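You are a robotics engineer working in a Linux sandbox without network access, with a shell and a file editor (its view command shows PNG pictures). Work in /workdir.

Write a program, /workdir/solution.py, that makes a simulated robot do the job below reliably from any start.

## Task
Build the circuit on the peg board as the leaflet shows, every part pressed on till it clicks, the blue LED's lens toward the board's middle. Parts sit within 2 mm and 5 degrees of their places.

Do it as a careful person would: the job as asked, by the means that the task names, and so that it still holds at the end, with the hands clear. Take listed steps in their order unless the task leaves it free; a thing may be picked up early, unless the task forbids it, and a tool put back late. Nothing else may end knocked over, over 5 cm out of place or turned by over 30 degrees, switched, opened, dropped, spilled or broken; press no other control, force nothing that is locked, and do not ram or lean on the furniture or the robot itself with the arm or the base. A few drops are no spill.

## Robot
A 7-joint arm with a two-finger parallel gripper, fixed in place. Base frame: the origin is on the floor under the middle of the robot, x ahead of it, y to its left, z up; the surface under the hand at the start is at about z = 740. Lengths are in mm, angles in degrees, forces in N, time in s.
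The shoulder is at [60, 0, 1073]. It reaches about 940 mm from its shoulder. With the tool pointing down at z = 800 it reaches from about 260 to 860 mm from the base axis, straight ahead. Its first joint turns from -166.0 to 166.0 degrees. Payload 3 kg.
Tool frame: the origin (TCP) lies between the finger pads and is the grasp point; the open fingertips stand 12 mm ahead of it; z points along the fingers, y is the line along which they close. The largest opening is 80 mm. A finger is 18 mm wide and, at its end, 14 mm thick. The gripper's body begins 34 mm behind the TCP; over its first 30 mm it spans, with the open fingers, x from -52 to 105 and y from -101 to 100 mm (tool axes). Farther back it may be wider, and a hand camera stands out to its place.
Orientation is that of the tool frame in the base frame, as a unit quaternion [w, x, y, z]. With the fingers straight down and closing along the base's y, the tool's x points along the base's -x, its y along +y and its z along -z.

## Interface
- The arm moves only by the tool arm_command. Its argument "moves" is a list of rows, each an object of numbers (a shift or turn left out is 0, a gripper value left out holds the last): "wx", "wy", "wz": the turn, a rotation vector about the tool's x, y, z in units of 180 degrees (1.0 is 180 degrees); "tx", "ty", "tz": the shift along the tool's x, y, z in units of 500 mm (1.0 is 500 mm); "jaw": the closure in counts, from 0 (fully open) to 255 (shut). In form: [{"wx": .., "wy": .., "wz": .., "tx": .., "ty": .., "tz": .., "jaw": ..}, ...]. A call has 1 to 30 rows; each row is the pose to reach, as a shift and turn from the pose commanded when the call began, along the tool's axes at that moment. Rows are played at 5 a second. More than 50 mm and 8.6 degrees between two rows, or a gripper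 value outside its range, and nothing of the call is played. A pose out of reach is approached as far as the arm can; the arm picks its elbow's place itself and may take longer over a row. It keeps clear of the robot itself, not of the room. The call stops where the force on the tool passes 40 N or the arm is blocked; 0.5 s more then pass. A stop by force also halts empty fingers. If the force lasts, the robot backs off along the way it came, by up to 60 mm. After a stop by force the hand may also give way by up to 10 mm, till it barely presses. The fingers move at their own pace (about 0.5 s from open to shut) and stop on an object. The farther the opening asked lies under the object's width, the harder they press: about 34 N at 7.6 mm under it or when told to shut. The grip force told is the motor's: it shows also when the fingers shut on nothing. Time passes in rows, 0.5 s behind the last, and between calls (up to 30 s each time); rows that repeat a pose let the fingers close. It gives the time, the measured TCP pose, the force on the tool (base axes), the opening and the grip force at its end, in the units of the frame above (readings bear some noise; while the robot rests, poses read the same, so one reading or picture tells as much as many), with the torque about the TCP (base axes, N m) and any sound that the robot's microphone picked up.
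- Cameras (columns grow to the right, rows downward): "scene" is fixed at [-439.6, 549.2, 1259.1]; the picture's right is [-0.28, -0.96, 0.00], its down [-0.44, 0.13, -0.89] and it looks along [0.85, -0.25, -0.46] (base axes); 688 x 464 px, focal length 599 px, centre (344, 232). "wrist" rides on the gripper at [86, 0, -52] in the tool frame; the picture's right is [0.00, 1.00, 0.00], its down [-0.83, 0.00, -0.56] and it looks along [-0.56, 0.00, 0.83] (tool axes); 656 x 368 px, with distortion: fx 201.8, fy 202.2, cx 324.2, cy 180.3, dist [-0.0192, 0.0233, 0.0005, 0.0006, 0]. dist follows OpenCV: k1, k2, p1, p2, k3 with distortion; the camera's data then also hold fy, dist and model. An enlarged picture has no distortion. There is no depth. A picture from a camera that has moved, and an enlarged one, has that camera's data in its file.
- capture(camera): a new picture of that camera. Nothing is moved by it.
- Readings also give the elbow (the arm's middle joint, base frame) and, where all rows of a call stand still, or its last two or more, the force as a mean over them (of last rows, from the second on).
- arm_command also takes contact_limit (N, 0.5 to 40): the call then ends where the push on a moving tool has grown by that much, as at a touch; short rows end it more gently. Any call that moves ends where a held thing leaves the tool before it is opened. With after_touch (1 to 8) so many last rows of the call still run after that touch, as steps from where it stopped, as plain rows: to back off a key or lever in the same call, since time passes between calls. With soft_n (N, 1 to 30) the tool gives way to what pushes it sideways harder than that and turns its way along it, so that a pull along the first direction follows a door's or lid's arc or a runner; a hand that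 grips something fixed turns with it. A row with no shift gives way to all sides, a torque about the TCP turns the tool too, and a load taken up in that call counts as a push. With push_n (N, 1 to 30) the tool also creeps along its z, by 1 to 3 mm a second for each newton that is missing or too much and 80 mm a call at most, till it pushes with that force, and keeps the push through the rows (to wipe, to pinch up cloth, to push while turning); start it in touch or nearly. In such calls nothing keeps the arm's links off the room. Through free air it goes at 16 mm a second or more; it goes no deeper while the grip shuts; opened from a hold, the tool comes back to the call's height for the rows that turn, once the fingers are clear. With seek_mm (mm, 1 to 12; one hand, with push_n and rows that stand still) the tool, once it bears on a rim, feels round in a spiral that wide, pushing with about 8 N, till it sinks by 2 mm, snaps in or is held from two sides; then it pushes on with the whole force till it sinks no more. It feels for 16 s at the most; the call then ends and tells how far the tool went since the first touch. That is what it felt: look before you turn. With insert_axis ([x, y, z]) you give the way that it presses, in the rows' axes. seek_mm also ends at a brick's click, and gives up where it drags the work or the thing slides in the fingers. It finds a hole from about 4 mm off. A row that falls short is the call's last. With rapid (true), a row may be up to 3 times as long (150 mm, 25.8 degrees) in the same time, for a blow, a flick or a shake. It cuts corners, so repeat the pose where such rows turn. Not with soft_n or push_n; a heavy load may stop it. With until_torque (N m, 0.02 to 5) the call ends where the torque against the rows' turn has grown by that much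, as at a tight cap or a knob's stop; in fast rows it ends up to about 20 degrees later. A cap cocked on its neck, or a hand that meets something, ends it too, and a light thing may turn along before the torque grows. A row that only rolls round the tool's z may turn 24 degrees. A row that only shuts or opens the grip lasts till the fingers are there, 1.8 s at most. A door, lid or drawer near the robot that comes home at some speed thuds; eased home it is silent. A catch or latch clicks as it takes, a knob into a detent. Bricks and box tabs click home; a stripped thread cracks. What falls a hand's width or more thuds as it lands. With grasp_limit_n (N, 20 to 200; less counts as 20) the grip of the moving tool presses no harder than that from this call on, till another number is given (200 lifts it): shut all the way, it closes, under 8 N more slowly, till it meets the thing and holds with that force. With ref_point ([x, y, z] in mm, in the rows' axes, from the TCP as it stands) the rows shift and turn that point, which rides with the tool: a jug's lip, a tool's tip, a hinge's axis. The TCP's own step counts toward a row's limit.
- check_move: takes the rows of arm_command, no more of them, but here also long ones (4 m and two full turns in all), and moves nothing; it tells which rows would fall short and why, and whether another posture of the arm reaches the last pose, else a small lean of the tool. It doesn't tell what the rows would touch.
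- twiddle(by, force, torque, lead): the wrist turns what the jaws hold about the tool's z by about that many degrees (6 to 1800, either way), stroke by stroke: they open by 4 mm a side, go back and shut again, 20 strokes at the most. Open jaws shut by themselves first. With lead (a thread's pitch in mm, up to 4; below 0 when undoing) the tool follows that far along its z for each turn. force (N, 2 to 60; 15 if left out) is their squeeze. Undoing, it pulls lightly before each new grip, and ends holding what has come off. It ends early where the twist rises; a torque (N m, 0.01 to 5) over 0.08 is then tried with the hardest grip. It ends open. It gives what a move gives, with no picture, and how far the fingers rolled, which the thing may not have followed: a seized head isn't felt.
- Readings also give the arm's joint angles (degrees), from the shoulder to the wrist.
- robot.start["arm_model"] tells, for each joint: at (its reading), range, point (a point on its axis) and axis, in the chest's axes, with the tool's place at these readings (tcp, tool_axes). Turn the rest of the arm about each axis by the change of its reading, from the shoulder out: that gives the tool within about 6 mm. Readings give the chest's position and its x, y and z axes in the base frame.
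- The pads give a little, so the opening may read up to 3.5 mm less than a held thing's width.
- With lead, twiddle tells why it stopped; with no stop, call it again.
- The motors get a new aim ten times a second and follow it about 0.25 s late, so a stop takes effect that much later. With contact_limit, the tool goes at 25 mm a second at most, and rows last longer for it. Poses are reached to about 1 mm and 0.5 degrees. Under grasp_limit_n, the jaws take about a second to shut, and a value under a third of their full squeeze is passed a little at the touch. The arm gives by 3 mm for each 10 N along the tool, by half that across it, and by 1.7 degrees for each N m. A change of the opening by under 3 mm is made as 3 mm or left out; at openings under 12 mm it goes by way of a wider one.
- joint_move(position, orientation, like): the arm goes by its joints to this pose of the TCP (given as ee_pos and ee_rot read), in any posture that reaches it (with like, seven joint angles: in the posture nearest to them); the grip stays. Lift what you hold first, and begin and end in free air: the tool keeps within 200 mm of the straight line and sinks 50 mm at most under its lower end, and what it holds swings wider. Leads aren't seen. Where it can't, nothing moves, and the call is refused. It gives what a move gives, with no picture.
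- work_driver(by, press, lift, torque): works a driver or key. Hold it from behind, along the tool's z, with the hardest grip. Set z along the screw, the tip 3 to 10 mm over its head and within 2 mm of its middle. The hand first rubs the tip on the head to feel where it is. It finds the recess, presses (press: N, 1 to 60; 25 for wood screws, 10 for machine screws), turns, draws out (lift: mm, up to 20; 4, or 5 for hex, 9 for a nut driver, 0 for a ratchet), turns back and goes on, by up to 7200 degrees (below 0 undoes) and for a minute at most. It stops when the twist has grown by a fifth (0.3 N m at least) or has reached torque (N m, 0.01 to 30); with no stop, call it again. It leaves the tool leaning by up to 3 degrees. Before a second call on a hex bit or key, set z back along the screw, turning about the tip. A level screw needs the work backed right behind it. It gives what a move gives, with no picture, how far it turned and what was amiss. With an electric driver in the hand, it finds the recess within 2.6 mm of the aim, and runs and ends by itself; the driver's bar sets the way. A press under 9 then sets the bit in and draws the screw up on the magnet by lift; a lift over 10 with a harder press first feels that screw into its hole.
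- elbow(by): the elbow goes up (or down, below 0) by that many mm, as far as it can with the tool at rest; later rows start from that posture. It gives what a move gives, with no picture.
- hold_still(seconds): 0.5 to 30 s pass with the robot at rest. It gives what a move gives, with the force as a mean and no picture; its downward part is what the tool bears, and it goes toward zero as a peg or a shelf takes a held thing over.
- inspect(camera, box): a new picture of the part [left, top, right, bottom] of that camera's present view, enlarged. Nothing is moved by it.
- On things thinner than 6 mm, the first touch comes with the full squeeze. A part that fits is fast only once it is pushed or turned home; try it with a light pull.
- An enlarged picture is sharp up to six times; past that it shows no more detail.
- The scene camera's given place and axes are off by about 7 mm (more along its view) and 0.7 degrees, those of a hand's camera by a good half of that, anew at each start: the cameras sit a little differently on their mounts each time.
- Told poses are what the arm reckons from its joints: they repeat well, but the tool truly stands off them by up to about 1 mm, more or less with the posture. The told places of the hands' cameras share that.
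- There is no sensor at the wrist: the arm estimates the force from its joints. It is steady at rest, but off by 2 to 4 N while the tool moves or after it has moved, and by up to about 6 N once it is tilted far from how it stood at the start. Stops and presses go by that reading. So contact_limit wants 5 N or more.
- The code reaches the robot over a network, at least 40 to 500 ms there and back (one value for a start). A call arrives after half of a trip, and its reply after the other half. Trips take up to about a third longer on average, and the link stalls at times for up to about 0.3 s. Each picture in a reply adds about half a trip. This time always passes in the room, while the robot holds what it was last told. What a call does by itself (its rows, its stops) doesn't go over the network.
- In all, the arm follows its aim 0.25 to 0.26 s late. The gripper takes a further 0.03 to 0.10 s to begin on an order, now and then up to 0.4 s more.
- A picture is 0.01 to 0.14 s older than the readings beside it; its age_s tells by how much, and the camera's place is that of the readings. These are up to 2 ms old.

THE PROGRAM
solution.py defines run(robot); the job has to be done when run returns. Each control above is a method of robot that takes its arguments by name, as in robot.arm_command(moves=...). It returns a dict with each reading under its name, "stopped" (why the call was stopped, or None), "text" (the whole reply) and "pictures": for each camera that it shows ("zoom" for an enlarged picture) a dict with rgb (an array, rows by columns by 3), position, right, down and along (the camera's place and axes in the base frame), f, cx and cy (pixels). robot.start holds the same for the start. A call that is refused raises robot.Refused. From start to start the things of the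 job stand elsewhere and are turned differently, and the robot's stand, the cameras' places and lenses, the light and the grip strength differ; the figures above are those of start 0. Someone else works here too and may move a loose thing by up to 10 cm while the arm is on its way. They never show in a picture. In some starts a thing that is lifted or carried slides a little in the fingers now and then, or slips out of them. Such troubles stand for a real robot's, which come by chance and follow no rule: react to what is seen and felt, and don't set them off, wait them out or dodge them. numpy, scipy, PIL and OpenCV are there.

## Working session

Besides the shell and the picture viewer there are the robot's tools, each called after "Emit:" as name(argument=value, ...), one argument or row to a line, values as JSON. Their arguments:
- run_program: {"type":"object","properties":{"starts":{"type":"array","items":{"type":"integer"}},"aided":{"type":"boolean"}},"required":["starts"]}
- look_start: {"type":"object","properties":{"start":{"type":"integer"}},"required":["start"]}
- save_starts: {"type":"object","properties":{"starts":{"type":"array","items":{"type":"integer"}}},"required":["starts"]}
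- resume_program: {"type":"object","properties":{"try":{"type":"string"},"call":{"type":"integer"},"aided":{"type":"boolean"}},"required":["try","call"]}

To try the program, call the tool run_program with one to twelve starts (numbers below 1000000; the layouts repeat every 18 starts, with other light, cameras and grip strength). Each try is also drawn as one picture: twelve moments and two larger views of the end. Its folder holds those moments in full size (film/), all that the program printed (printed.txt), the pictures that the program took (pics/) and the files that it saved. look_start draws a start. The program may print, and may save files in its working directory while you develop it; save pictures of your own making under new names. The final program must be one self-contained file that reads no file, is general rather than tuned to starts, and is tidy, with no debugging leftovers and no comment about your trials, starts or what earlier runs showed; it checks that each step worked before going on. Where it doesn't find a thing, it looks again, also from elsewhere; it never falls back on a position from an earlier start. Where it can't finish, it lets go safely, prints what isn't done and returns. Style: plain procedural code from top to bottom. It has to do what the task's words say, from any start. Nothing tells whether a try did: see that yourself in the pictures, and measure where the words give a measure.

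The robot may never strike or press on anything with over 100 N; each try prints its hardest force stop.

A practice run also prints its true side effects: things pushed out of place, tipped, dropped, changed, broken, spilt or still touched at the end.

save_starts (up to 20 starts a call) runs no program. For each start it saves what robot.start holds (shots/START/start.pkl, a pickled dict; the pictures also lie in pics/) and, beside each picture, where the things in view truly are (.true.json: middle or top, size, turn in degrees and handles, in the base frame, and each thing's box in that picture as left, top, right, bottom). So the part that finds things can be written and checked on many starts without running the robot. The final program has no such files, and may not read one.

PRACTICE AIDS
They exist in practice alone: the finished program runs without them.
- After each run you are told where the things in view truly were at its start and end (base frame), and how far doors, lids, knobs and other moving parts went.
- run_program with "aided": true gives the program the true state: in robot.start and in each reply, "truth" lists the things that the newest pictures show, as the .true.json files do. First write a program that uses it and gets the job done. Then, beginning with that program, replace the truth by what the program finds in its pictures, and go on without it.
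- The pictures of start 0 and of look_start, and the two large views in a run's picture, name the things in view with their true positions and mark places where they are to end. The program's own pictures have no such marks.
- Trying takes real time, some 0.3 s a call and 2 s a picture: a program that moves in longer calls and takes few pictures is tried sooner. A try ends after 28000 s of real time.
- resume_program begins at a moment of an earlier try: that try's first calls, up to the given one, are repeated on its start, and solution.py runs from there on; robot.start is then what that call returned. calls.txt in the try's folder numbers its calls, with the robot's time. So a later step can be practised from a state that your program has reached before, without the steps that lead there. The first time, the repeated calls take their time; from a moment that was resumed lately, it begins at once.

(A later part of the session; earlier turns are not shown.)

```bash
cd /workdir; python odd.py 038 | cut -c1-330; ls runs/038_start54/film
```

```text
##### 038_start54 1550 s The circuit is built.
222 stock 20 of 20 clutter 0 grounds 3 lacking {}
229 direct battery T2-R2 [252 626 754] 0.0 67.8 |  in hand 1.0 [0.54 0.18 -0.78] [0.06 -0.06 0.03] | press 2.3 None [0.9 -1.1 7] 0.4 | STOP stopped in row 12: the force on the tool passed its limit at 40 N (the [365.42 256.46 779.54] [1.38 -0.3 -11.46] [-1.7 -1 5] 13 snap | press 10.3 snap stopped in row 12: the force o [-1.7 -1
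1117 transfer fuse [618 -61 751] tilt 1 [0 1 0] [0 0 -2.1] 31.2 cost 3.8 lean 1 | landing [577.55 100.92 754.33] tilt 0 lean 0
1212 transfer lamp [651 244 759] tilt 99 [1 0 0] [0 0 12] 20.8 cost 11.1 lean 27 | landing [577.6 100.67 755.96] tilt 12 lean 60
1305 transfer motor [776 168 758] tilt 107 [1 0 0] [0 0 12] 28.8 cost 29.3 lean 0 | landing [572.23 99.21 763.72] tilt 107 lean 0
1344 transfer motor [567 96 758] tilt 93 [1 0 0] [0 0 17] 28.8 cost 7.7 lean 27 | landing [577.81 100.69 754.86] tilt 6 lean 60 | route 0 50 0 0
1388 direct motor P9-R9 [578 101 754] 0.0 31.2 |  in hand 1.0 [2.73 0.29 0.28] [-1.08 -0.05 0.01] | travel None [441.2 444.42 821.16] for [437.94 446.32 822.48] from [436.9 446.82 783.76] [-3.74 0.38 1.34 0.04 -0.13 -0.05] [48 29 1 119 -2 32 87] |  in hand 1.0 [-0.25 -0.01 0.26] [-0.89 -0.05 -0.06]
##### 038_start61 1578 s The circuit is built.
243 stock 20 of 20 clutter 0 grounds 3 lacking {}
628 direct three R9-T9 [144 601 754] 0.0 22.0 | hover 0.02 [-0 0 -0] [1] | hover 0.0 [-0 0 -0] [2] | not placed None None [144 600 789] | search 89 ref 86 | searched board [] strays 0 | stock 13 of 13 clutter 0 grounds 3 lacking {}
1167 transfer lamp [713 358 758] tilt 116 [1 0 0] [0 0 12] 20.8 cost 31.3 lean 0 | landing [653.26 239.33 761.04] tilt 116 lean 0
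1203 transfer motor [790 301 757] tilt 104 [1 0 0] [0 0 17] 28.8 cost 30.1 lean 0 | landing [692.33 294.94 762.53] tilt 104 lean 0
1243 transfer two [326 553 752] tilt 11 [0 1 0] [-6 0 -2.1] 22.0 cost 1.6 lean 0 | landing [261.34 614.57 754.45] tilt 0 lean 11
1326 transfer lamp [652 238 758] tilt 104 [1 0 0] [0 0 12] 20.8 cost 12.3 lean 27 | landing [649.34 209.9 755.53] tilt 18 lean 59 | route 0 50 0 0
1433 transfer motor [688 291 759] tilt 90 [1 0 0] [0 0 17] 28.8 cost 11.6 lean 30 | landing [660.27 245.4 755.7] tilt 20 lean 40
##### 038_start62 1375 s The circuit is built.
225 stock 20 of 20 clutter 0 grounds 3 lacking {}
553 transfer battery [228 772 754] tilt 2 [1 0 0] [0 29 5] 67.8 cost 2.0 lean 10 | landing [-41.01 700.81 747.95] tilt 0 lean 12
1042 transfer motor [747 247 758] tilt 92 [1 0 0] [0 0 17] 28.8 cost 6.8 lean 34 | landing [593 174.06 753.95] tilt 0 lean 58 | route 0 50 0 0
1136 transfer fuse [561 62 752] tilt 7 [0 1 0] [6 0 -2.1] 31.2 cost 2.7 lean 6 | landing [595.33 151.56 753.95] tilt 0 lean 5 | set down True stopped in row 6: the force on the tool changed by 21.4 [-0.16 0.15 -0.07] [28 34 -11 122 17 29 12]
1212 transfer resistor [490 139 751] tilt 5 [0 1 0] [0 0 -2.1] 31.2 cost 2.3 lean 0 | landing [560.4 159.31 753.95] tilt 0 lean 5
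##### 038_start65 1631 s The circuit is built.
241 stock 20 of 20 clutter 0 grounds 3 lacking {}
609 transfer battery [140 794 754] tilt 0 [1 0 0] [0 29 5] 67.8 cost 1.3 lean 10 | landing [-58.01 695.5 748.37] tilt 0 lean 10
1119 transfer LED [529 287 754] tilt 0 [0 1 0] [16 0 3] 14.2 cost 12.3 lean 0 | landing [575.66 303.73 754.37] tilt 0 lean 0
1222 transfer lamp [627 384 758] tilt 106 [1 0 0] [0 0 12] 20.8 cost 15.8 lean 27 | landing [603.08 321.56 755.68] tilt 21 lean 59 | route 0 50 0 0
1315 transfer motor [717 292 759] tilt 110 [1 0 0] [0 0 17] 28.8 cost 29.1 lean 0 | landing [597.94 323.93 764.8] tilt 110 lean 0
1355 transfer resistor [454 183 751] tilt 6 [0 1 0] [6 0 -2.1] 31.2 cost 3.4 lean 0 | landing [566.57 174.3 754.37] tilt 0 lean 6
1443 transfer motor [592 328 759] tilt 93 [1 0 0] [0 0 17] 28.8 cost 6.9 lean 34 | search 164 ref 161 | searched board [] strays 0 | stock 3 of 3 clutter 0 grounds 3 lacking {}
1496 transfer motor [592 328 759] tilt 93 [1 0 0] [0 0 17] 28.8 cost 7.5 lean 34 | landing [602.59 321.75 755.29] tilt 0 lean 59 | route 0 50 0 0
##### 038_start66 1418 s The circuit is built.
231 stock 20 of 20 clutter 0 grounds 3 lacking {}
239 direct battery T2-R2 [195 783 754] 0.0 67.8 |  slid? 0.0 0.61 |  in hand 0.61 [1.09 0.86 -3.05] [-1.37 -7.87 -0.05] [1] | not placed 58.8 None [421 529 823] | landing [-108.68 686.02 748.69] tilt 0 lean 0
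552 transfer three [149 529 753] tilt 32 [0 1 0] [0 0 -2.1] 17.5 cost 5.8 lean 15 | landing [173.5 706.36 755.75] tilt 3 lean 8
627 transfer six [269 649 753] tilt 16 [0 1 0] [0 0 -2.1] 22.0 cost 2.2 lean 8 | landing [173.3 706.56 754.69] tilt 0 lean 3
1115 transfer lamp [577 392 759] tilt 103 [1 0 0] [0 0 12] 20.8 cost 12.3 lean 27 | landing [565 339.12 755.81] tilt 18 lean 59 | route 0 50 0 0 | set down True stopped in row 6: the force on the tool changed by 10.5 [1.11 0.24 -1.23] [69 54 -25 95 -37 64 -43]
1217 transfer motor [745 281 756] tilt 102 [1 0 0] [0 0 17] 28.8 cost 28.7 lean 6 | landing [744.8 198.19 756.02] tilt 102 lean 6
1255 transfer motor [745 198 753] tilt 91 [1 0 0] [0 0 17] 28.8 cost 8.8 lean 44 | landing [584.69 193.69 755.13] tilt 6 lean 41 | set down True stopped in row 6: the force on the tool changed by 19.0 [-0.11 -0.32 -0.51] [-9 36 23 122 60 32 -136]
##### 038_start69 1566 s The circuit is built.
235 stock 20 of 20 clutter 0 grounds 3 lacking {}
404 direct six P4-P9 [161 635 754] 0.0 22.0 |  slid? 0.35 0.98 |  in hand 0.98 [-0.28 -0.11 3.32] [0.08 0.08 -0.04]
963 direct LED V5-T5 [555 300 754] 0.0 31.2 | STOP stopped in row 6: the held thing left the tool; the commanded pose is [554.23 301.59 821.18] [0.49 0.23 0.54] [-1.6 0.2 0.1] 6 snap | lift failed stopped in row 6: the held thing left the tool; the commanded pose is now the measured one 0.0 | not placed None None [554 302 821] |
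1090 transfer lamp [654 317 754] tilt 0 [1 0 0] [0 0 12] 20.8 cost 3.0 lean 0 | landing [607.5 273.46 753.57] tilt 0 lean 0
1194 transfer resistor [690 334 751] tilt 19 [0 1 0] [6 0 -2.1] 26.7 cost 5.2 lean 10 | landing [607.5 273.46 753.57] tilt 0 lean 5
1281 transfer motor [763 214 758] tilt 92 [1 0 0] [0 0 17] 28.8 cost 6.8 lean 34 | landing [607.5 273.46 754.12] tilt 0 lean 59 | route 0 50 0 0
1387 transfer fuse [549 68 751] tilt 6 [0 1 0] [0 0 -2.1] 31.2 cost 2.4 lean 0 | landing [571.74 119.99 753.57] tilt 0 lean 5
##### 038_start70 1403 s The circuit is built.
239 stock 20 of 20 clutter 0 grounds 3 lacking {}
563 transfer battery [232 786 753] tilt 0 [1 0 0] [0 29 5] 67.8 cost 1.3 lean 10 | hover 0.0 [0 0 -0] [1] | hover 0.0 [0 0 -0] [2] | search 87 ref 84 | searched board [] strays 0 | stock 13 of 13 clutter 0 grounds 3 lacking {}
1116 transfer lamp [685 388 757] tilt 110 [1 0 0] [0 0 9] 20.8 cost 30.1 lean 0 | landing [650.63 334.8 757.61] tilt 109 lean 1
1152 transfer fuse [576 124 751] tilt 18 [0 1 0] [6 0 -2.1] 31.2 cost 3.8 lean 8 | landing [626.63 180.6 755.26] tilt 5 lean 5
1231 transfer lamp [651 335 757] tilt 98 [1 0 0] [0 0 12] 20.8 cost 13.2 lean 38 | landing [652.27 344.33 754.86] tilt 21 lean 40
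##### 038_start71 1727 s The circuit is built.
213 stock 20 of 20 clutter 0 grounds 3 lacking {}
438 direct three R7-T7 [126 701 753] 0.0 22.0 | STOP stopped in row 4: the held thing left the tool; the commanded pose is [247.01 588.89 821.21] [-215.65 46.92 0.46] [3 -0.6 0.1] 11 snap | travel stopped in row 4: the held thing left the tool; the commande [247.01 588.89 821.21] for [407.57 437.46 821.2] from [126.88 701.15 821
537 direct three R9-T9 [418 682 747] 0.0 22.0 | STOP stopped in row 3: the held thing left the tool; the commanded pose is [361.73 405.85 788.9] [0.24 -0.14 -9.31] [2.4 -0.4 1] 4 snap | lowering failed stopped in row 3: the held thing left th [0.24 -0.14 -9.31 0.14 0.1 -0.05] | not placed 0.0 None [362 406 822] | search 99 ref 9
572 transfer three [361 406 765] tilt 1 [0 1 0] [0 0 -2.1] 22.0 cost 0.7 lean 1 | landing [190.55 647.59 753.05] tilt 0 lean 0 | set down True stopped in row 6: the force on the tool changed by 11.9 [0.16 -0.06 -0.65] [88 46 -10 99 12 36 96]
657 transfer battery [258 818 752] tilt 0 [1 0 0] [0 29 5] 67.8 cost 4.3 lean 34 | landing [377.57 622.09 747.05] tilt 0 lean 34 | STOP stopped in row 5: the held thing left the tool; the commanded pose is [364.28 696.91 820.94] [-11.67 62.92 8.22] [3.5 1.6 0.6] 8 snap | travel stopped in row 5: the held thing left the tool; the
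721 transfer battery [318 752 757] tilt 10 [1 0 0] [0 29 5] 67.8 cost 2.1 lean 14 | landing [391.74 621.45 747.05] tilt 0 lean 10 | route 0 50 0 0
872 direct two Q2-R2 [272 565 747] 0.0 22.0 | hover 0.03 [-2.01 2.64 -1.02] [3] | hover 0.06 [-2.01 2.64 -1.02] [4] | not placed None None [271 566 783] | search 139 ref 136 | searched board [] strays 0 | stock 12 of 12 clutter 0 grounds 3 lacking {}
1120 direct resistor P7-R7 [572 214 751] 0.0 31.2 |  slid? 0.76 0.98 |  in hand 0.98 [0.41 -0.31 2.39] [-0.02 0.32 -0.07]
1223 transfer resistor [715 434 750] tilt 5 [0 1 0] [0 0 -2.1] 31.2 cost 2.3 lean 0 | landing [669.05 345.87 753.05] tilt 0 lean 6 | set down True stopped in row 6: the force on the tool changed by 21.1 [-0.32 0.23 -0.53] [38 50 -10 92 17 34 -34]
1293 transfer lamp [765 395 758] tilt 102 [1 0 0] [0 0 12] 20.8 cost 13.4 lean 27 | landing [679.7 357.73 754.26] tilt 18 lean 57 | route 0 50 0 0 | set down True stopped in row 6: the force on the tool changed by 10.7 [2.36 -0.19 -0.98] [55 60 -19 80 -51 56 -52]
1410 transfer motor [855 302 756] tilt 90 [0 0 1] [28 0 -2.3] 19.2 cost 32.7 lean 10 | landing [710.16 236.16 761.75] tilt 90 lean 10 | route 0 50 0 0
1455 transfer two [329 789 753] tilt 0 [0 1 0] [0 0 -2.1] 22.0 cost 3.2 lean 20 | search 213 ref 207 | searched board [] strays 0 | stock 4 of 4 clutter 0 grounds 3 lacking {}
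1500 transfer motor [708 235 757] tilt 93 [1 0 0] [0 0 17] 28.8 cost 9.3 lean 20 | landing [669.54 199.09 754.56] tilt 12 lean 61 | route 0 50 0 0
1564 transfer two [330 795 752] tilt 0 [0 1 0] [0 0 -2.1] 22.0 cost 3.2 lean 20 | landing [232 696.36 753.05] tilt 0 lean 20
1654 direct capacitor T7-T9 [762 283 753] 0.0 31.2 |  in hand 1.0 [2.8 0 0.56] [-0.04 0.89 0] | lowering failed None [-3.69 -0.22 2.17 -0.29 -0.72 -0.12] | not placed 21.1 None [363 442 822] | landing [331.35 590.91 747.05] tilt 0 lean 1 | set down True stopped in row 6: the force on the tool changed by 21.1 [0.66 -0.15 -2.49] [
00_0s.png
01_42s.png
02_100s.png
03_155s.png
04_216s.png
05_303s.png
06_420s.png
07_579s.png
08_794s.png
09_929s.png
10_1087s.png
11_1242s.png
```

View /workdir/runs/038_start54/film.png

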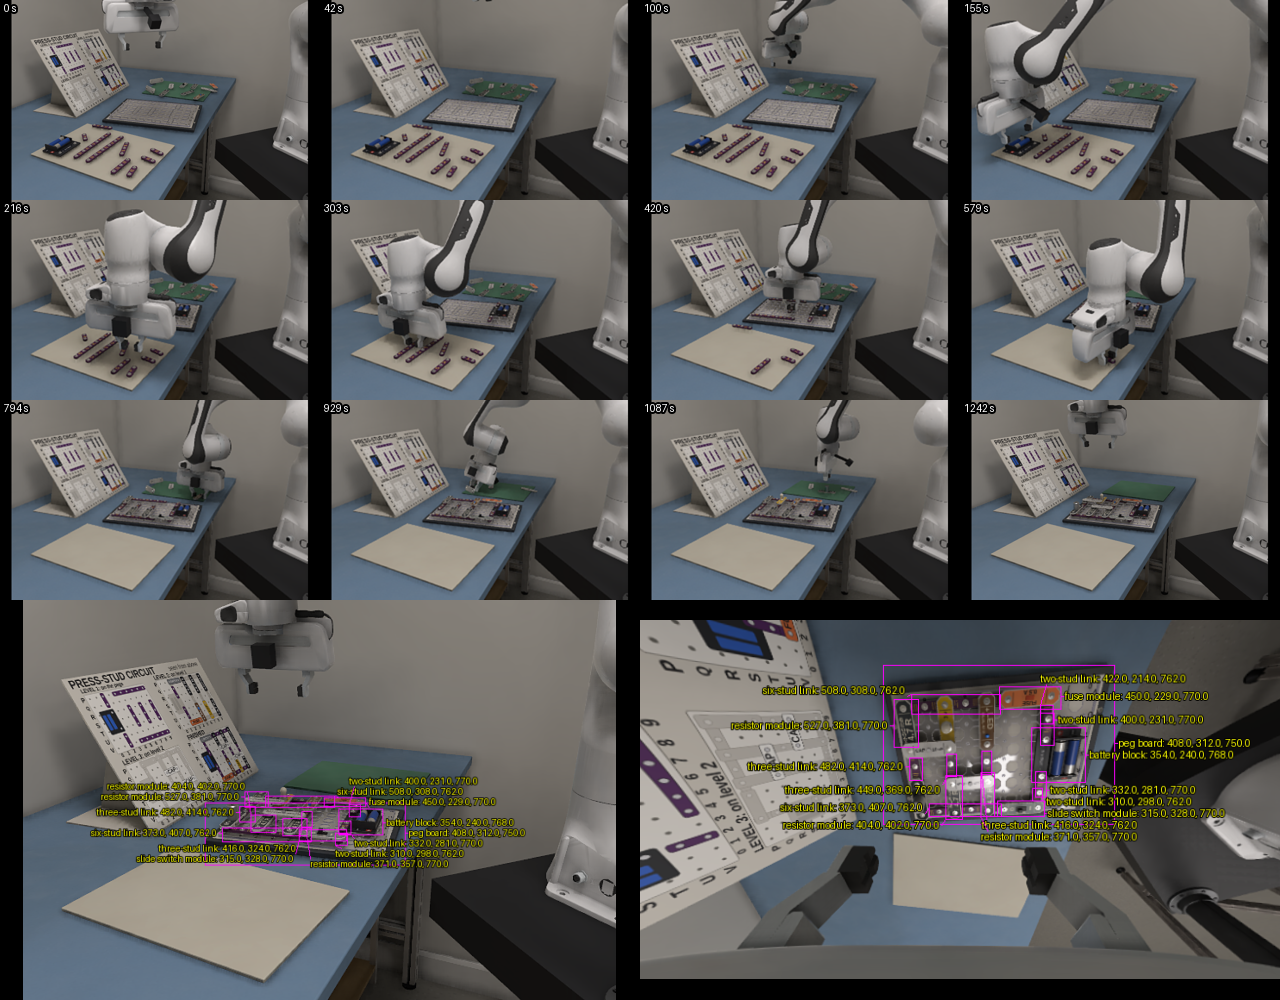

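```bash
cd /workdir && grep -A7 "^1443 == " runs/038_start65/log.txt | cut -c1-200; echo; grep -A6 "^1455 == " runs/038_start71/log.txt | cut -c1-200; echo; grep -A22 "^1654 == " runs/038_start71/log.txt | cut -c1-200; echo; grep -A14 "^239 == " runs/038_start66/log.txt | cut -c1-200; grep -A12 "^236 == " runs/035_start48/log.txt | cut -c1-200; grep -A14 "^1388 == " runs/038_start54/log.txt | cut -c1-200
```

```text
1443 == transfer motor [592. 328. 759.] tilt 93 [1. 0. 0.] [ 0.  0. 17.] 28.8 cost 6.9 lean 34
1449 hover 0.79 [-1.2   0.26  0.25]
1449 hover 0.89 [-1.17  0.25  0.25]
1456 board 0.78 [-0.11 -0.35  0.18 -0.03  0.03 -0.  ]
1459 board 0.77 [ 0.15  0.21  0.05 -0.02  0.01  0.01]
1459 search 164 ref 161
1459 searched board [] strays 0
1467 by joints [ 60.  11.  26. 104.  -5.  76.   3.] [ 88.  10.  -4. 104.   1.  76.  -1.] None [-0.05 -0.11  0.09 -0.01  0.24 -0.1 ]

1455 == transfer two-stud link [329. 789. 753.] tilt 0 [0. 1. 0.] [ 0.   0.  -2.1] 22.0 cost 3.2 lean 20
1459 hover 0.69 [4.07 3.25 3.79] [6]
1459 hover 0.8 [ 4.04  2.07 -1.17]
1465 board 0.93 [-0.07 -0.15 -0.22  0.04 -0.07  0.  ]
1467 board 0.89 [-0.18 -0.06 -0.05  0.01 -0.05  0.01]
1467 search 213 ref 207
1467 searched board [] strays 0

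1654 == direct capacitor T7-T9 [762. 283. 753.] 0.0 31.2
1657 hover 1.0 [ 0.18 -0.39  0.02]
1662 gripped 21.1 43.3 [0.04 0.   6.53]
1667 elbow [  19.   29.   34.  128.  -31.   32. -138.] [  29.   26.   25.  128.  -22.   30. -144.]
1669 board 0.92 [-0.35 -0.66 -0.27  0.17 -0.02  0.02]
1671 board 0.91 [ 0.02 -0.06 -0.03  0.17 -0.04 -0.02]
1672   in hand 1.0 [2.8  0.   0.56] [-0.04  0.89  0.  ]
1677 board 0.93 [ 0.37  0.25 -0.01  0.17 -0.05  0.01]
1678 lowering failed None [-3.69 -0.22  2.17 -0.29 -0.72 -0.12]
1679 not placed 21.1 None [363. 442. 822.]
1679 landing [331.35 590.91 747.05] tilt 0 lean 1
1683 set down True stopped in row 6: the force on the tool changed by 21.1 [ 0.66 -0.15 -2.49] [  44.   48.   22.  101.  -27.   37. -132.]
1692 == direct capacitor T7-T9 [330. 589. 747.] 0.0 31.2
1694 hover 1.0 [0.01 0.06 0.  ]
1698 gripped 21.1 43.7 [-0.31 -0.    6.64]
1704 board 0.92 [ 0.21  0.34  0.03  0.05  0.09 -0.02]
1706 board 0.86 [-0.15  0.12  0.2   0.06  0.07 -0.  ]
1707   in hand 1.0 [ 0.14 -0.   -0.36] [ 1.09  0.12 -0.01]
1715 press 10.3 snap None [-1.6 -3.3 25. ] 1.1
1718   truth [-0.38 -0.2   1.05]
1724 board 0.91 [ 0.19  0.17 -0.29  0.05 -0.08  0.  ]
1726 board 0.9 [-0.19 -0.21 -0.07  0.03 -0.05 -0.02]
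1726   check 1.0 [-0.16 -0.04  0.38  0.26] capacitor T7-T9

239 == direct battery T2-R2 [195. 783. 754.] 0.0 67.8
243 hover 0.86 [0.24 1.21 0.01]
251 gripped 58.8 43.0 [-28.72   0.    14.06]
263 board 0.88 [-0.34 -0.47  0.16  0.1  -0.15  0.01]
265 board 0.96 [ 0.14  0.15  0.14  0.11 -0.12  0.02]
267   slid? 0.0 0.61
267   in hand 0.61 [ 1.09  0.86 -3.05] [-1.37 -7.87 -0.05] [1]
269 not placed 58.8 None [421. 529. 823.]
269 landing [-108.68  686.02  748.69] tilt 0 lean 0
281 set down True None 58.8 [ 0.08 -0.52 -0.11] [  82.   60.   27.   79.  -31.   48. -110.]
290 == direct battery T2-R2 [-109.  685.  748.] 0.0 67.8
294 hover 0.71 [ 0.03 -0.06  0.07]
299 gripped 58.8 43.7 [28.68 -0.   14.26]
307 board 1.0 [ 0.21 -0.07 -0.21 -0.02 -0.01  0.  ]
310 board 0.95 [-0.12 -0.25 -0.33 -0.04  0.01  0.02]
236 == direct battery T2-R2 [196. 781. 753.] 0.0 67.8
240 hover 0.76 [ 0.22 -0.19 -0.07]
245 gripped 59.1 31.6 [-28.9   -0.    13.68]
256 board 0.83 [-0.29  0.07 -0.1  -0.04 -0.09  0.01]
259 board 0.92 [ 0.02 -0.1  -0.18 -0.03 -0.08  0.01]
261   slid? 0.0 1.0
261   in hand 1.0 [ 1.49 -0.11  2.52] [ 0.17  5.46 -0.06]
263 not placed 59.1 None [422. 527. 822.]
263 landing [728.14 181.   748.07] tilt 0 lean 5
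273 set down True None 59.1 [ 0.17 -0.51 -0.47] [   1.   59.   21.   76.  -26.   54. -197.]
288 == direct battery T2-R2 [728. 181. 748.] 0.0 67.8
293 hover 0.72 [-0.27  0.03  0.15]
302 gripped 58.7 31.7 [29.01  0.   14.48]
1388 == direct motor P9-R9 [578. 101. 754.] 0.0 31.2
1392 hover 0.92 [0.03 0.23 0.15]
1404 gripped 21.2 36.0 [-0.25 -0.    6.83]
1412 board 0.83 [ 0.11  0.37 -0.08 -0.01  0.02  0.05]
1415 board 0.87 [ 0.04 -0.17 -0.23 -0.02  0.05 -0.02]
1416   in hand 1.0 [2.73 0.29 0.28] [-1.08 -0.05  0.01]
1423 travel None [441.2  444.42 821.16] for [437.94 446.32 822.48] from [436.9  446.82 783.76] [-3.74  0.38  1.34  0.04 -0.13 -0.05] [ 48.  29.   1. 119.  -2.  32.  87.]
1427 board 0.84 [-0.06 -0.05 -0.03 -0.02  0.04 -0.03]
1431 board 0.87 [-0.06  0.02 -0.06  0.    0.05 -0.04]
1432   in hand 1.0 [-0.25 -0.01  0.26] [-0.89 -0.05 -0.06]
1441 press 10.3 snap None [-4.6 -5.  24.5] 2.5
1444   truth [-1.54 -0.36  2.54]
1454 board 0.89 [-0.2  -0.38  0.3   0.    0.01 -0.08]
1456 board 0.89 [ 0.21  0.06 -0.14  0.01 -0.02  0.02]
1456   check 0.98 [-0.14  0.08 -0.14 -0.27] motor P9-R9
```

View /workdir/runs/038_start66/o001.jpg

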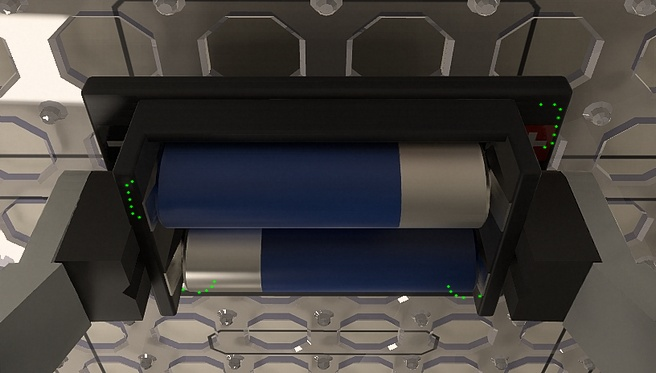

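```bash
cd /workdir && cat mk.sh && wc -l src/* && cat src/a_geom.py src/b_shapes.py src/c_arm.py
```

```text
#!/bin/bash
# ./mk.sh: lib.py + solution.py with logging; ./mk.sh final: the clean program
cd /workdir
cat src/[a-y]*.py dev.py > lib.py
if [ "$1" = final ]; then cat src/[a-y]*.py | grep -v '#dbg$' > solution.py; elif [ "$1" = dev ]; then cp lib.py solution.py; elif [ -n "$1" ]; then cat lib.py $1 > solution.py; fi
true
   66 src/a_geom.py
  106 src/b_shapes.py
  162 src/c_arm.py
  171 src/d_pics.py
  133 src/e_board.py
  148 src/f_table.py
   75 src/g_travel.py
   90 src/h_parts.py
  237 src/i_find.py
  107 src/i_hunt.py
  178 src/j_plan.py
  251 src/k_act.py
  169 src/y_job.py
 1893 total
"""Builds the press-stud circuit of the leaflet on the peg board.

The hand camera is calibrated on the board. Then the parts are fetched level by level: each is
measured where it lies, laid flat first if it cannot be taken as it is, measured again in the
fingers over its place, seated, pressed till it snaps, and checked. Lengths are in mm, angles in
degrees, poses are 4 x 4 matrices in the robot's base frame.
"""
from itertools import product
from types import SimpleNamespace

import cv2
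import numpy as np
from numpy.linalg import inv, norm
from scipy.optimize import least_squares
from scipy.spatial import ConvexHull
from scipy.spatial.transform import Rotation

# ---------------------------------------------------------------- poses


def pose(position=(0, 0, 0), rotation=None):
    T = np.eye(4)
    T[:3, 3] = position
    if rotation is not None:
        T[:3, :3] = rotation
    return T


def step(v):
    """Pose from a shift and a rotation vector."""
    return pose(v[:3], cv2.Rodrigues(np.radians(np.array(v[3:6], float)))[0])


def unstep(T):
    return np.r_[T[:3, 3], Rotation.from_matrix(T[:3, :3]).as_rotvec(degrees=True)]


def turn(axis, angle):
    return step(np.r_[0, 0, 0, angle * np.eye(3)["xyz".index(axis)]])


def lift(height):
    return pose((0, 0, height))


def apply(T, points):
    return np.asarray(points, float) @ T[:3, :3].T + T[:3, 3]


def unit(v):
    return v / (norm(v, axis=-1, keepdims=True) + 1e-9)


def heading(v):
    return float(np.degrees(np.arctan2(v[1], v[0])))


def angle_between(a, b):
    return float(np.degrees(np.arctan2(norm(np.cross(a, b)), np.dot(a, b))))


def tilt_of(T):
    return angle_between(T[:3, 2], (0, 0, 1))


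DOWN = turn("y", 180)


# ---------------------------------------------------------------- shapes
# A solid is convex. An edge sample lies between two faces and shows where just one of them faces
# the camera; its tint weighs the picture's channels so that the inner side reads higher.

EDGE = np.dtype([("at", float, 3), ("along", float, 3), ("out", float, 3), ("faces", float, (2, 3)),
                 ("tint", float, 4), ("width", float)])
RED, GREEN, BLUE, THING = np.eye(4)
LIGHT = (RED + GREEN + BLUE) / 3


def rectangle(hx, hy, x=0.0, y=0.0):
    return np.array([(hx, -hy), (hx, hy), (-hx, hy), (-hx, -hy)]) + np.array((x, y), float)


def octagon(hx, hy, cut, x=0.0, y=0.0):
    half = np.array([(hx, cut - hy), (hx, hy - cut), (hx - cut, hy), (cut - hx, hy)])
    return np.vstack([half, -half]) + np.array((x, y), float)


def circle(r, x=0.0, y=0.0, sides=16):
    angles = np.arange(sides) * 2 * np.pi / sides
    return np.stack([x + r * np.cos(angles), y + r * np.sin(angles)], 1)


def prism(outline, *heights):
    return np.vstack([np.c_[outline, np.full(len(outline), z)] for z in heights])


def spaced(a, b, gap):
    count = max(1, round(norm(b - a) / gap))
    return a + np.outer((np.arange(count) + 0.5) / count, b - a)


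def marks(outline, z, tint, width=0.0, gap=2.0, up=1):
    """Samples along a printed outline (anticlockwise) or stroke that faces up or down; width makes it a drawn line."""
    corners = prism(np.asarray(outline, float), z)
    pairs = zip(corners, np.roll(corners, -1, 0)) if len(corners) > 2 else [corners]
    return np.array([(at, unit(b - a), np.cross(unit(b - a), (0, 0, 1)), ((0, 0, up), (0, 0, -up)), tint, width)
                     for a, b in pairs for at in spaced(a, b, gap)], EDGE)


def solid(*corners):
    """The convex hull of the corners, with samples along its edges."""
    hull = ConvexHull(np.vstack(corners))
    gap, rows = max(3.0, np.ptp(hull.points, axis=0).max() / 50), []
    for i, j in ((i, j) for i, row in enumerate(hull.neighbors) for j in row if i < j):
        faces = hull.equations[[i, j], :3]
        if faces[0] @ faces[1] < 0.999:
            a, b = hull.points[np.intersect1d(hull.simplices[i], hull.simplices[j])]
            rows += [(at, unit(b - a), unit(faces.sum(0)), faces, THING, 0) for at in spaced(a, b, gap)]
    edges, corners = np.array(rows, EDGE), hull.points[hull.vertices]
    return SimpleNamespace(corners=corners, points=np.vstack([corners, edges["at"]]), edges=edges,
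                           planes=np.unique(hull.equations.round(4), axis=0))


def placed(T, solids):
    back = inv(T)
    return [SimpleNamespace(corners=apply(T, s.corners), points=apply(T, s.points), planes=s.planes @ back)
            for s in solids]


def crossings(solids, points, eye):
    """Whether the solids lie before, and behind, each point as seen from the eye."""
    planes = np.vstack([s.planes for s in solids])
    firsts = np.cumsum([0] + [len(s.planes) for s in solids[:-1]])
    height = points @ planes[:, :3].T + planes[:, 3] + 0.1
    rate = (eye - points) @ planes[:, :3].T + 1e-9
    enter = np.maximum.reduceat(np.where(rate < 0, -height / rate, -np.inf), firsts, 1)
    leave = np.minimum.reduceat(np.where(rate > 0, -height / rate, np.inf), firsts, 1)
    return ((enter < leave) & (leave > 0) & (enter < 1)).any(1), ((enter < leave) & (enter < 0)).any(1)


def outside(s, points):
    """How far the points lie outside a solid; below zero inside it."""
    return (np.atleast_2d(points) @ s.planes[:, :3].T + s.planes[:, 3]).max(1)


def clearance(these, those, enough=10.0):
    """The least distance between two sets of solids, as far as it is under enough."""
    low, high = np.array([s.corners.min(0) for s in those]), np.array([s.corners.max(0) for s in those])
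    for s in these:
        for k in np.flatnonzero(((low < s.corners.max(0) + enough) & (high > s.corners.min(0) - enough)).all(1)):
            enough = min(enough, outside(those[k], s.points).min(), outside(s, those[k].points).min())
            if enough < 0:
                return enough
    return enough


# ---------------------------------------------------------------- the hand

MOUNT = pose((86.2, 0, -52.4)) @ turn("y", -34.2) @ turn("z", 90)
FINGER = [solid(prism(rectangle(8.2, 7, 0, 7), 12), prism(rectangle(9, 7.5, 0, 7.5), -7)),
          solid(prism(rectangle(9, 3.8, 0, 11.2), -6), prism(rectangle(10.5, 6.3, 0, 20.3), -23)),
          solid(prism(rectangle(10.5, 7.8, 0, 18.8), -22, -35))]
BODY = [solid(prism(rectangle(22, 101), -34, -107)),
        solid(prism(rectangle(53, 45), -45, -107)),
        solid(prism(rectangle(33, 32, 63), -48), prism(rectangle(39, 32, 69), -67, -107)),
        solid(prism(circle(46), -107), prism(circle(62), -170, -270))]
STRAIGHTEST_ELBOW = 33.0


def fingers(T, opening):
    finger = pose((0, opening / 2, 0))
    return placed(T @ finger, FINGER) + placed(T @ turn("z", 180) @ finger, FINGER)


# ---------------------------------------------------------------- the arm

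SPARE = np.array([(4, 4, 4, 27, 50, 7, 4), (-4, -4, -4, -6, -50, -4, -4)])  # left unused at the ends of the joints' ranges


def told_pose(reading):
    w, x, y, z = reading["ee_rot"]
    return pose(reading["ee_pos"], Rotation.from_quat([x, y, z, w]).as_matrix())


def tool_pose(job):
    """Where the tool is, in the frame that the hand camera measures in."""
    return pose(-job.shift) @ told_pose(job.reading)


def azimuth(job, point):
    return heading(np.asarray(point)[:2] - job.shoulder[:2])


def radius(job, point):
    return float(norm(np.asarray(point)[:2] - job.shoulder[:2]))


def lean_and_twist(job, T):
    """A tool orientation as a lean from straight down, and a twist within the wrist's range."""
    axis = np.cross((0, 0, -1), T[:3, 2])
    lean = axis / max(norm(axis), 1e-9) * angle_between((0, 0, -1), T[:3, 2])
    upright = inv(step(np.r_[0, 0, 0, lean])) @ T @ DOWN
    facing = azimuth(job, T[:3, 3])
    return lean, facing + (heading(upright[:3, 0]) - facing + 135) % 360 - 135


def line(job, A, B, stride=45.0):
    """Poses from A (left out) to B, spaced as the arm's rows may be."""
    (lean_a, twist_a), (lean_b, twist_b) = lean_and_twist(job, A), lean_and_twist(job, B)
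    turned = norm(lean_b - lean_a) + abs(twist_b - twist_a)
    count = max(1, int(np.ceil(max(norm(B[:3, 3] - A[:3, 3]) / stride, turned / min(8.0, stride)))))
    poses = []
    for f in np.arange(1, count + 1) / count:
        place = (1 - f) * A[:3, 3] + f * B[:3, 3]
        lean, twist = (1 - f) * lean_a + f * lean_b, (1 - f) * twist_a + f * twist_b
        poses.append(step(np.r_[place, lean]) @ turn("z", twist) @ DOWN)
    return poses


def aim_of(job):
    return pose(-job.shift) @ job.aim


def play(job, poses, opening=None, pressing=False, **options):
    """Runs the tool through poses. False if the arm was stopped or fell short."""
    for first in range(0, len(poses), 21):
        chunk = [pose(job.shift) @ T for T in poses[first:first + 21]]
        rows = []
        for T in chunk:
            v = unstep(inv(job.aim) @ T) / (500, 500, 500, 180, 180, 180)
            rows.append(dict(zip(("tx", "ty", "tz", "wx", "wy", "wz"), map(float, v))))
            if opening is not None:
                rows[-1]["jaw"] = int(np.clip(round(255 * (1 - opening / 80)), 0, 255))
        job.reading = job.robot.arm_command(moves=rows, **options)
        job.heard += str(job.reading.get("heard", ""))
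        job.aim = chunk[-1]
        miss = unstep(inv(job.aim) @ told_pose(job.reading))
        job.miss = miss  #dbg
        if job.reading["stopped"] and "asked" not in job.reading["stopped"]: note("STOP", job.reading["stopped"][:70], tool_pose(job)[:3, 3], miss[:3], job.reading["ft_force"], len(chunk), job.heard)  #dbg
        short = not pressing and (norm(miss[:3]) > 3.5 or norm(miss[3:]) > 2)
        if job.reading["stopped"] or short:
            job.aim = told_pose(job.reading)
            return False
    return True


def move(job, T, opening=None, stride=45.0, **options):
    return play(job, line(job, aim_of(job), T, stride) + [T], opening, **options)


def settle(job, T):
    """Moves to T and trims away the error that the joints' friction leaves."""
    goal = T
    for _ in range(4):
        if not move(job, goal, stride=10):
            return False
        miss = unstep(inv(tool_pose(job)) @ T)
        if norm(miss[:2]) < 0.35 and abs(miss[2]) < 0.6 and norm(miss[3:]) < 0.35:
            break
        goal = goal @ step(0.8 * miss)
    return True


def set_jaws(job, opening, **options):
    play(job, [aim_of(job)] * 3, opening, pressing=True, **options)


def arm_pose(job, joints):
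    """The tool's pose at these joint angles, and each joint's axis and a point on it."""
    model = job.arm_model
    T, axes, points = pose(job.chest), [], []
    for angle, at, point, axis in zip(joints, model["at"], model["point"], model["axis"]):
        axes.append(T[:3, :3] @ axis)
        points.append(apply(T, point))
        R = cv2.Rodrigues(np.radians(angle - at) * np.array(axis))[0]
        T = T @ pose(point - R @ point, R)
    return T @ pose(model["tcp"], np.transpose(model["tool_axes"])), np.array(axes), np.array(points)


def posture(job, T):
    """The height of the wrist's underside in an elbow-up posture that reaches T with room to spare, or None."""
    low, high = np.transpose(job.arm_model["range"]) + SPARE
    facing = azimuth(job, T[:3, 3])
    joints = np.clip([facing, 35, 0, 95, 0, 50, facing - lean_and_twist(job, T)[1]], low, high)
    before = np.inf
    for _ in range(40):
        now, axes, points = arm_pose(job, joints)
        spin = cv2.Rodrigues(T[:3, :3] @ now[:3, :3].T)[0].ravel()
        error = np.r_[T[:3, 3] - now[:3, 3], 300 * spin]
        if norm(error) < 1:
            return points[5, 2] + min(0, 90 * axes[5, 2]) - 52
        if abs(before - norm(error)) < 0.01 * norm(error):
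            break
        before = norm(error)
        J = np.hstack([np.cross(axes, now[:3, 3] - points), 300 * axes]).T
        push = J.T @ error
        weight = np.where(((joints <= low) & (push < 0)) | ((joints >= high) & (push > 0)), 0.0, 1.0)
        weight[2] *= 0.05
        change = np.degrees(weight * (J.T @ np.linalg.solve((J * weight) @ J.T + 100 * np.eye(6), error)))
        joints = np.clip(joints + change * min(1, 20 / (np.abs(change).max() + 1e-9)), low, high)
        if abs(joints[2]) > 25:
            break
    return None


def by_joints(job, T):
    """Takes the arm by its joints to an easy, elbow-up posture at T. False if it cannot get there."""
    T, facing = pose(job.shift) @ T, azimuth(job, T[:3, 3])
    x, y, z, w = map(float, Rotation.from_matrix(T[:3, :3]).as_quat())
    like = [facing, 0, 0, 110, 0, 60, float(facing - lean_and_twist(job, T)[1])]
    joints = job.reading["joint angles"]  #dbg
    try:
        job.reading = job.robot.joint_move(position=T[:3, 3].tolist(), orientation=[w, x, y, z], like=like)
    except job.robot.Refused as why:  #dbg
        note("by joints refused", why)  #dbg
        return False  #dbg
    except job.robot.Refused:
        return False
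    note("by joints", np.round(joints), np.round(job.reading["joint angles"]), job.reading["stopped"], unstep(inv(T) @ told_pose(job.reading)))  #dbg
    job.aim = told_pose(job.reading) if job.reading["stopped"] else T
    return not job.reading["stopped"]


def unwind(job):
    """The upper arm winds round as the tool goes about, and the elbow sags. High over the table, this undoes it."""
    if abs(job.reading["joint angles"][2]) > 20:
        by_joints(job, aim_of(job))


def untangle(job):
    """Frees an arm that has run into the ends of its joints, by taking it high over the table."""
    move(job, lift(60) @ aim_of(job))
    facing = pose((*job.shoulder[:2], job.table + 250)) @ turn("z", azimuth(job, job.aim[:3, 3]))
    return any(by_joints(job, facing @ pose((reach, 0, 0)) @ DOWN) for reach in (450, 380, 520))
```

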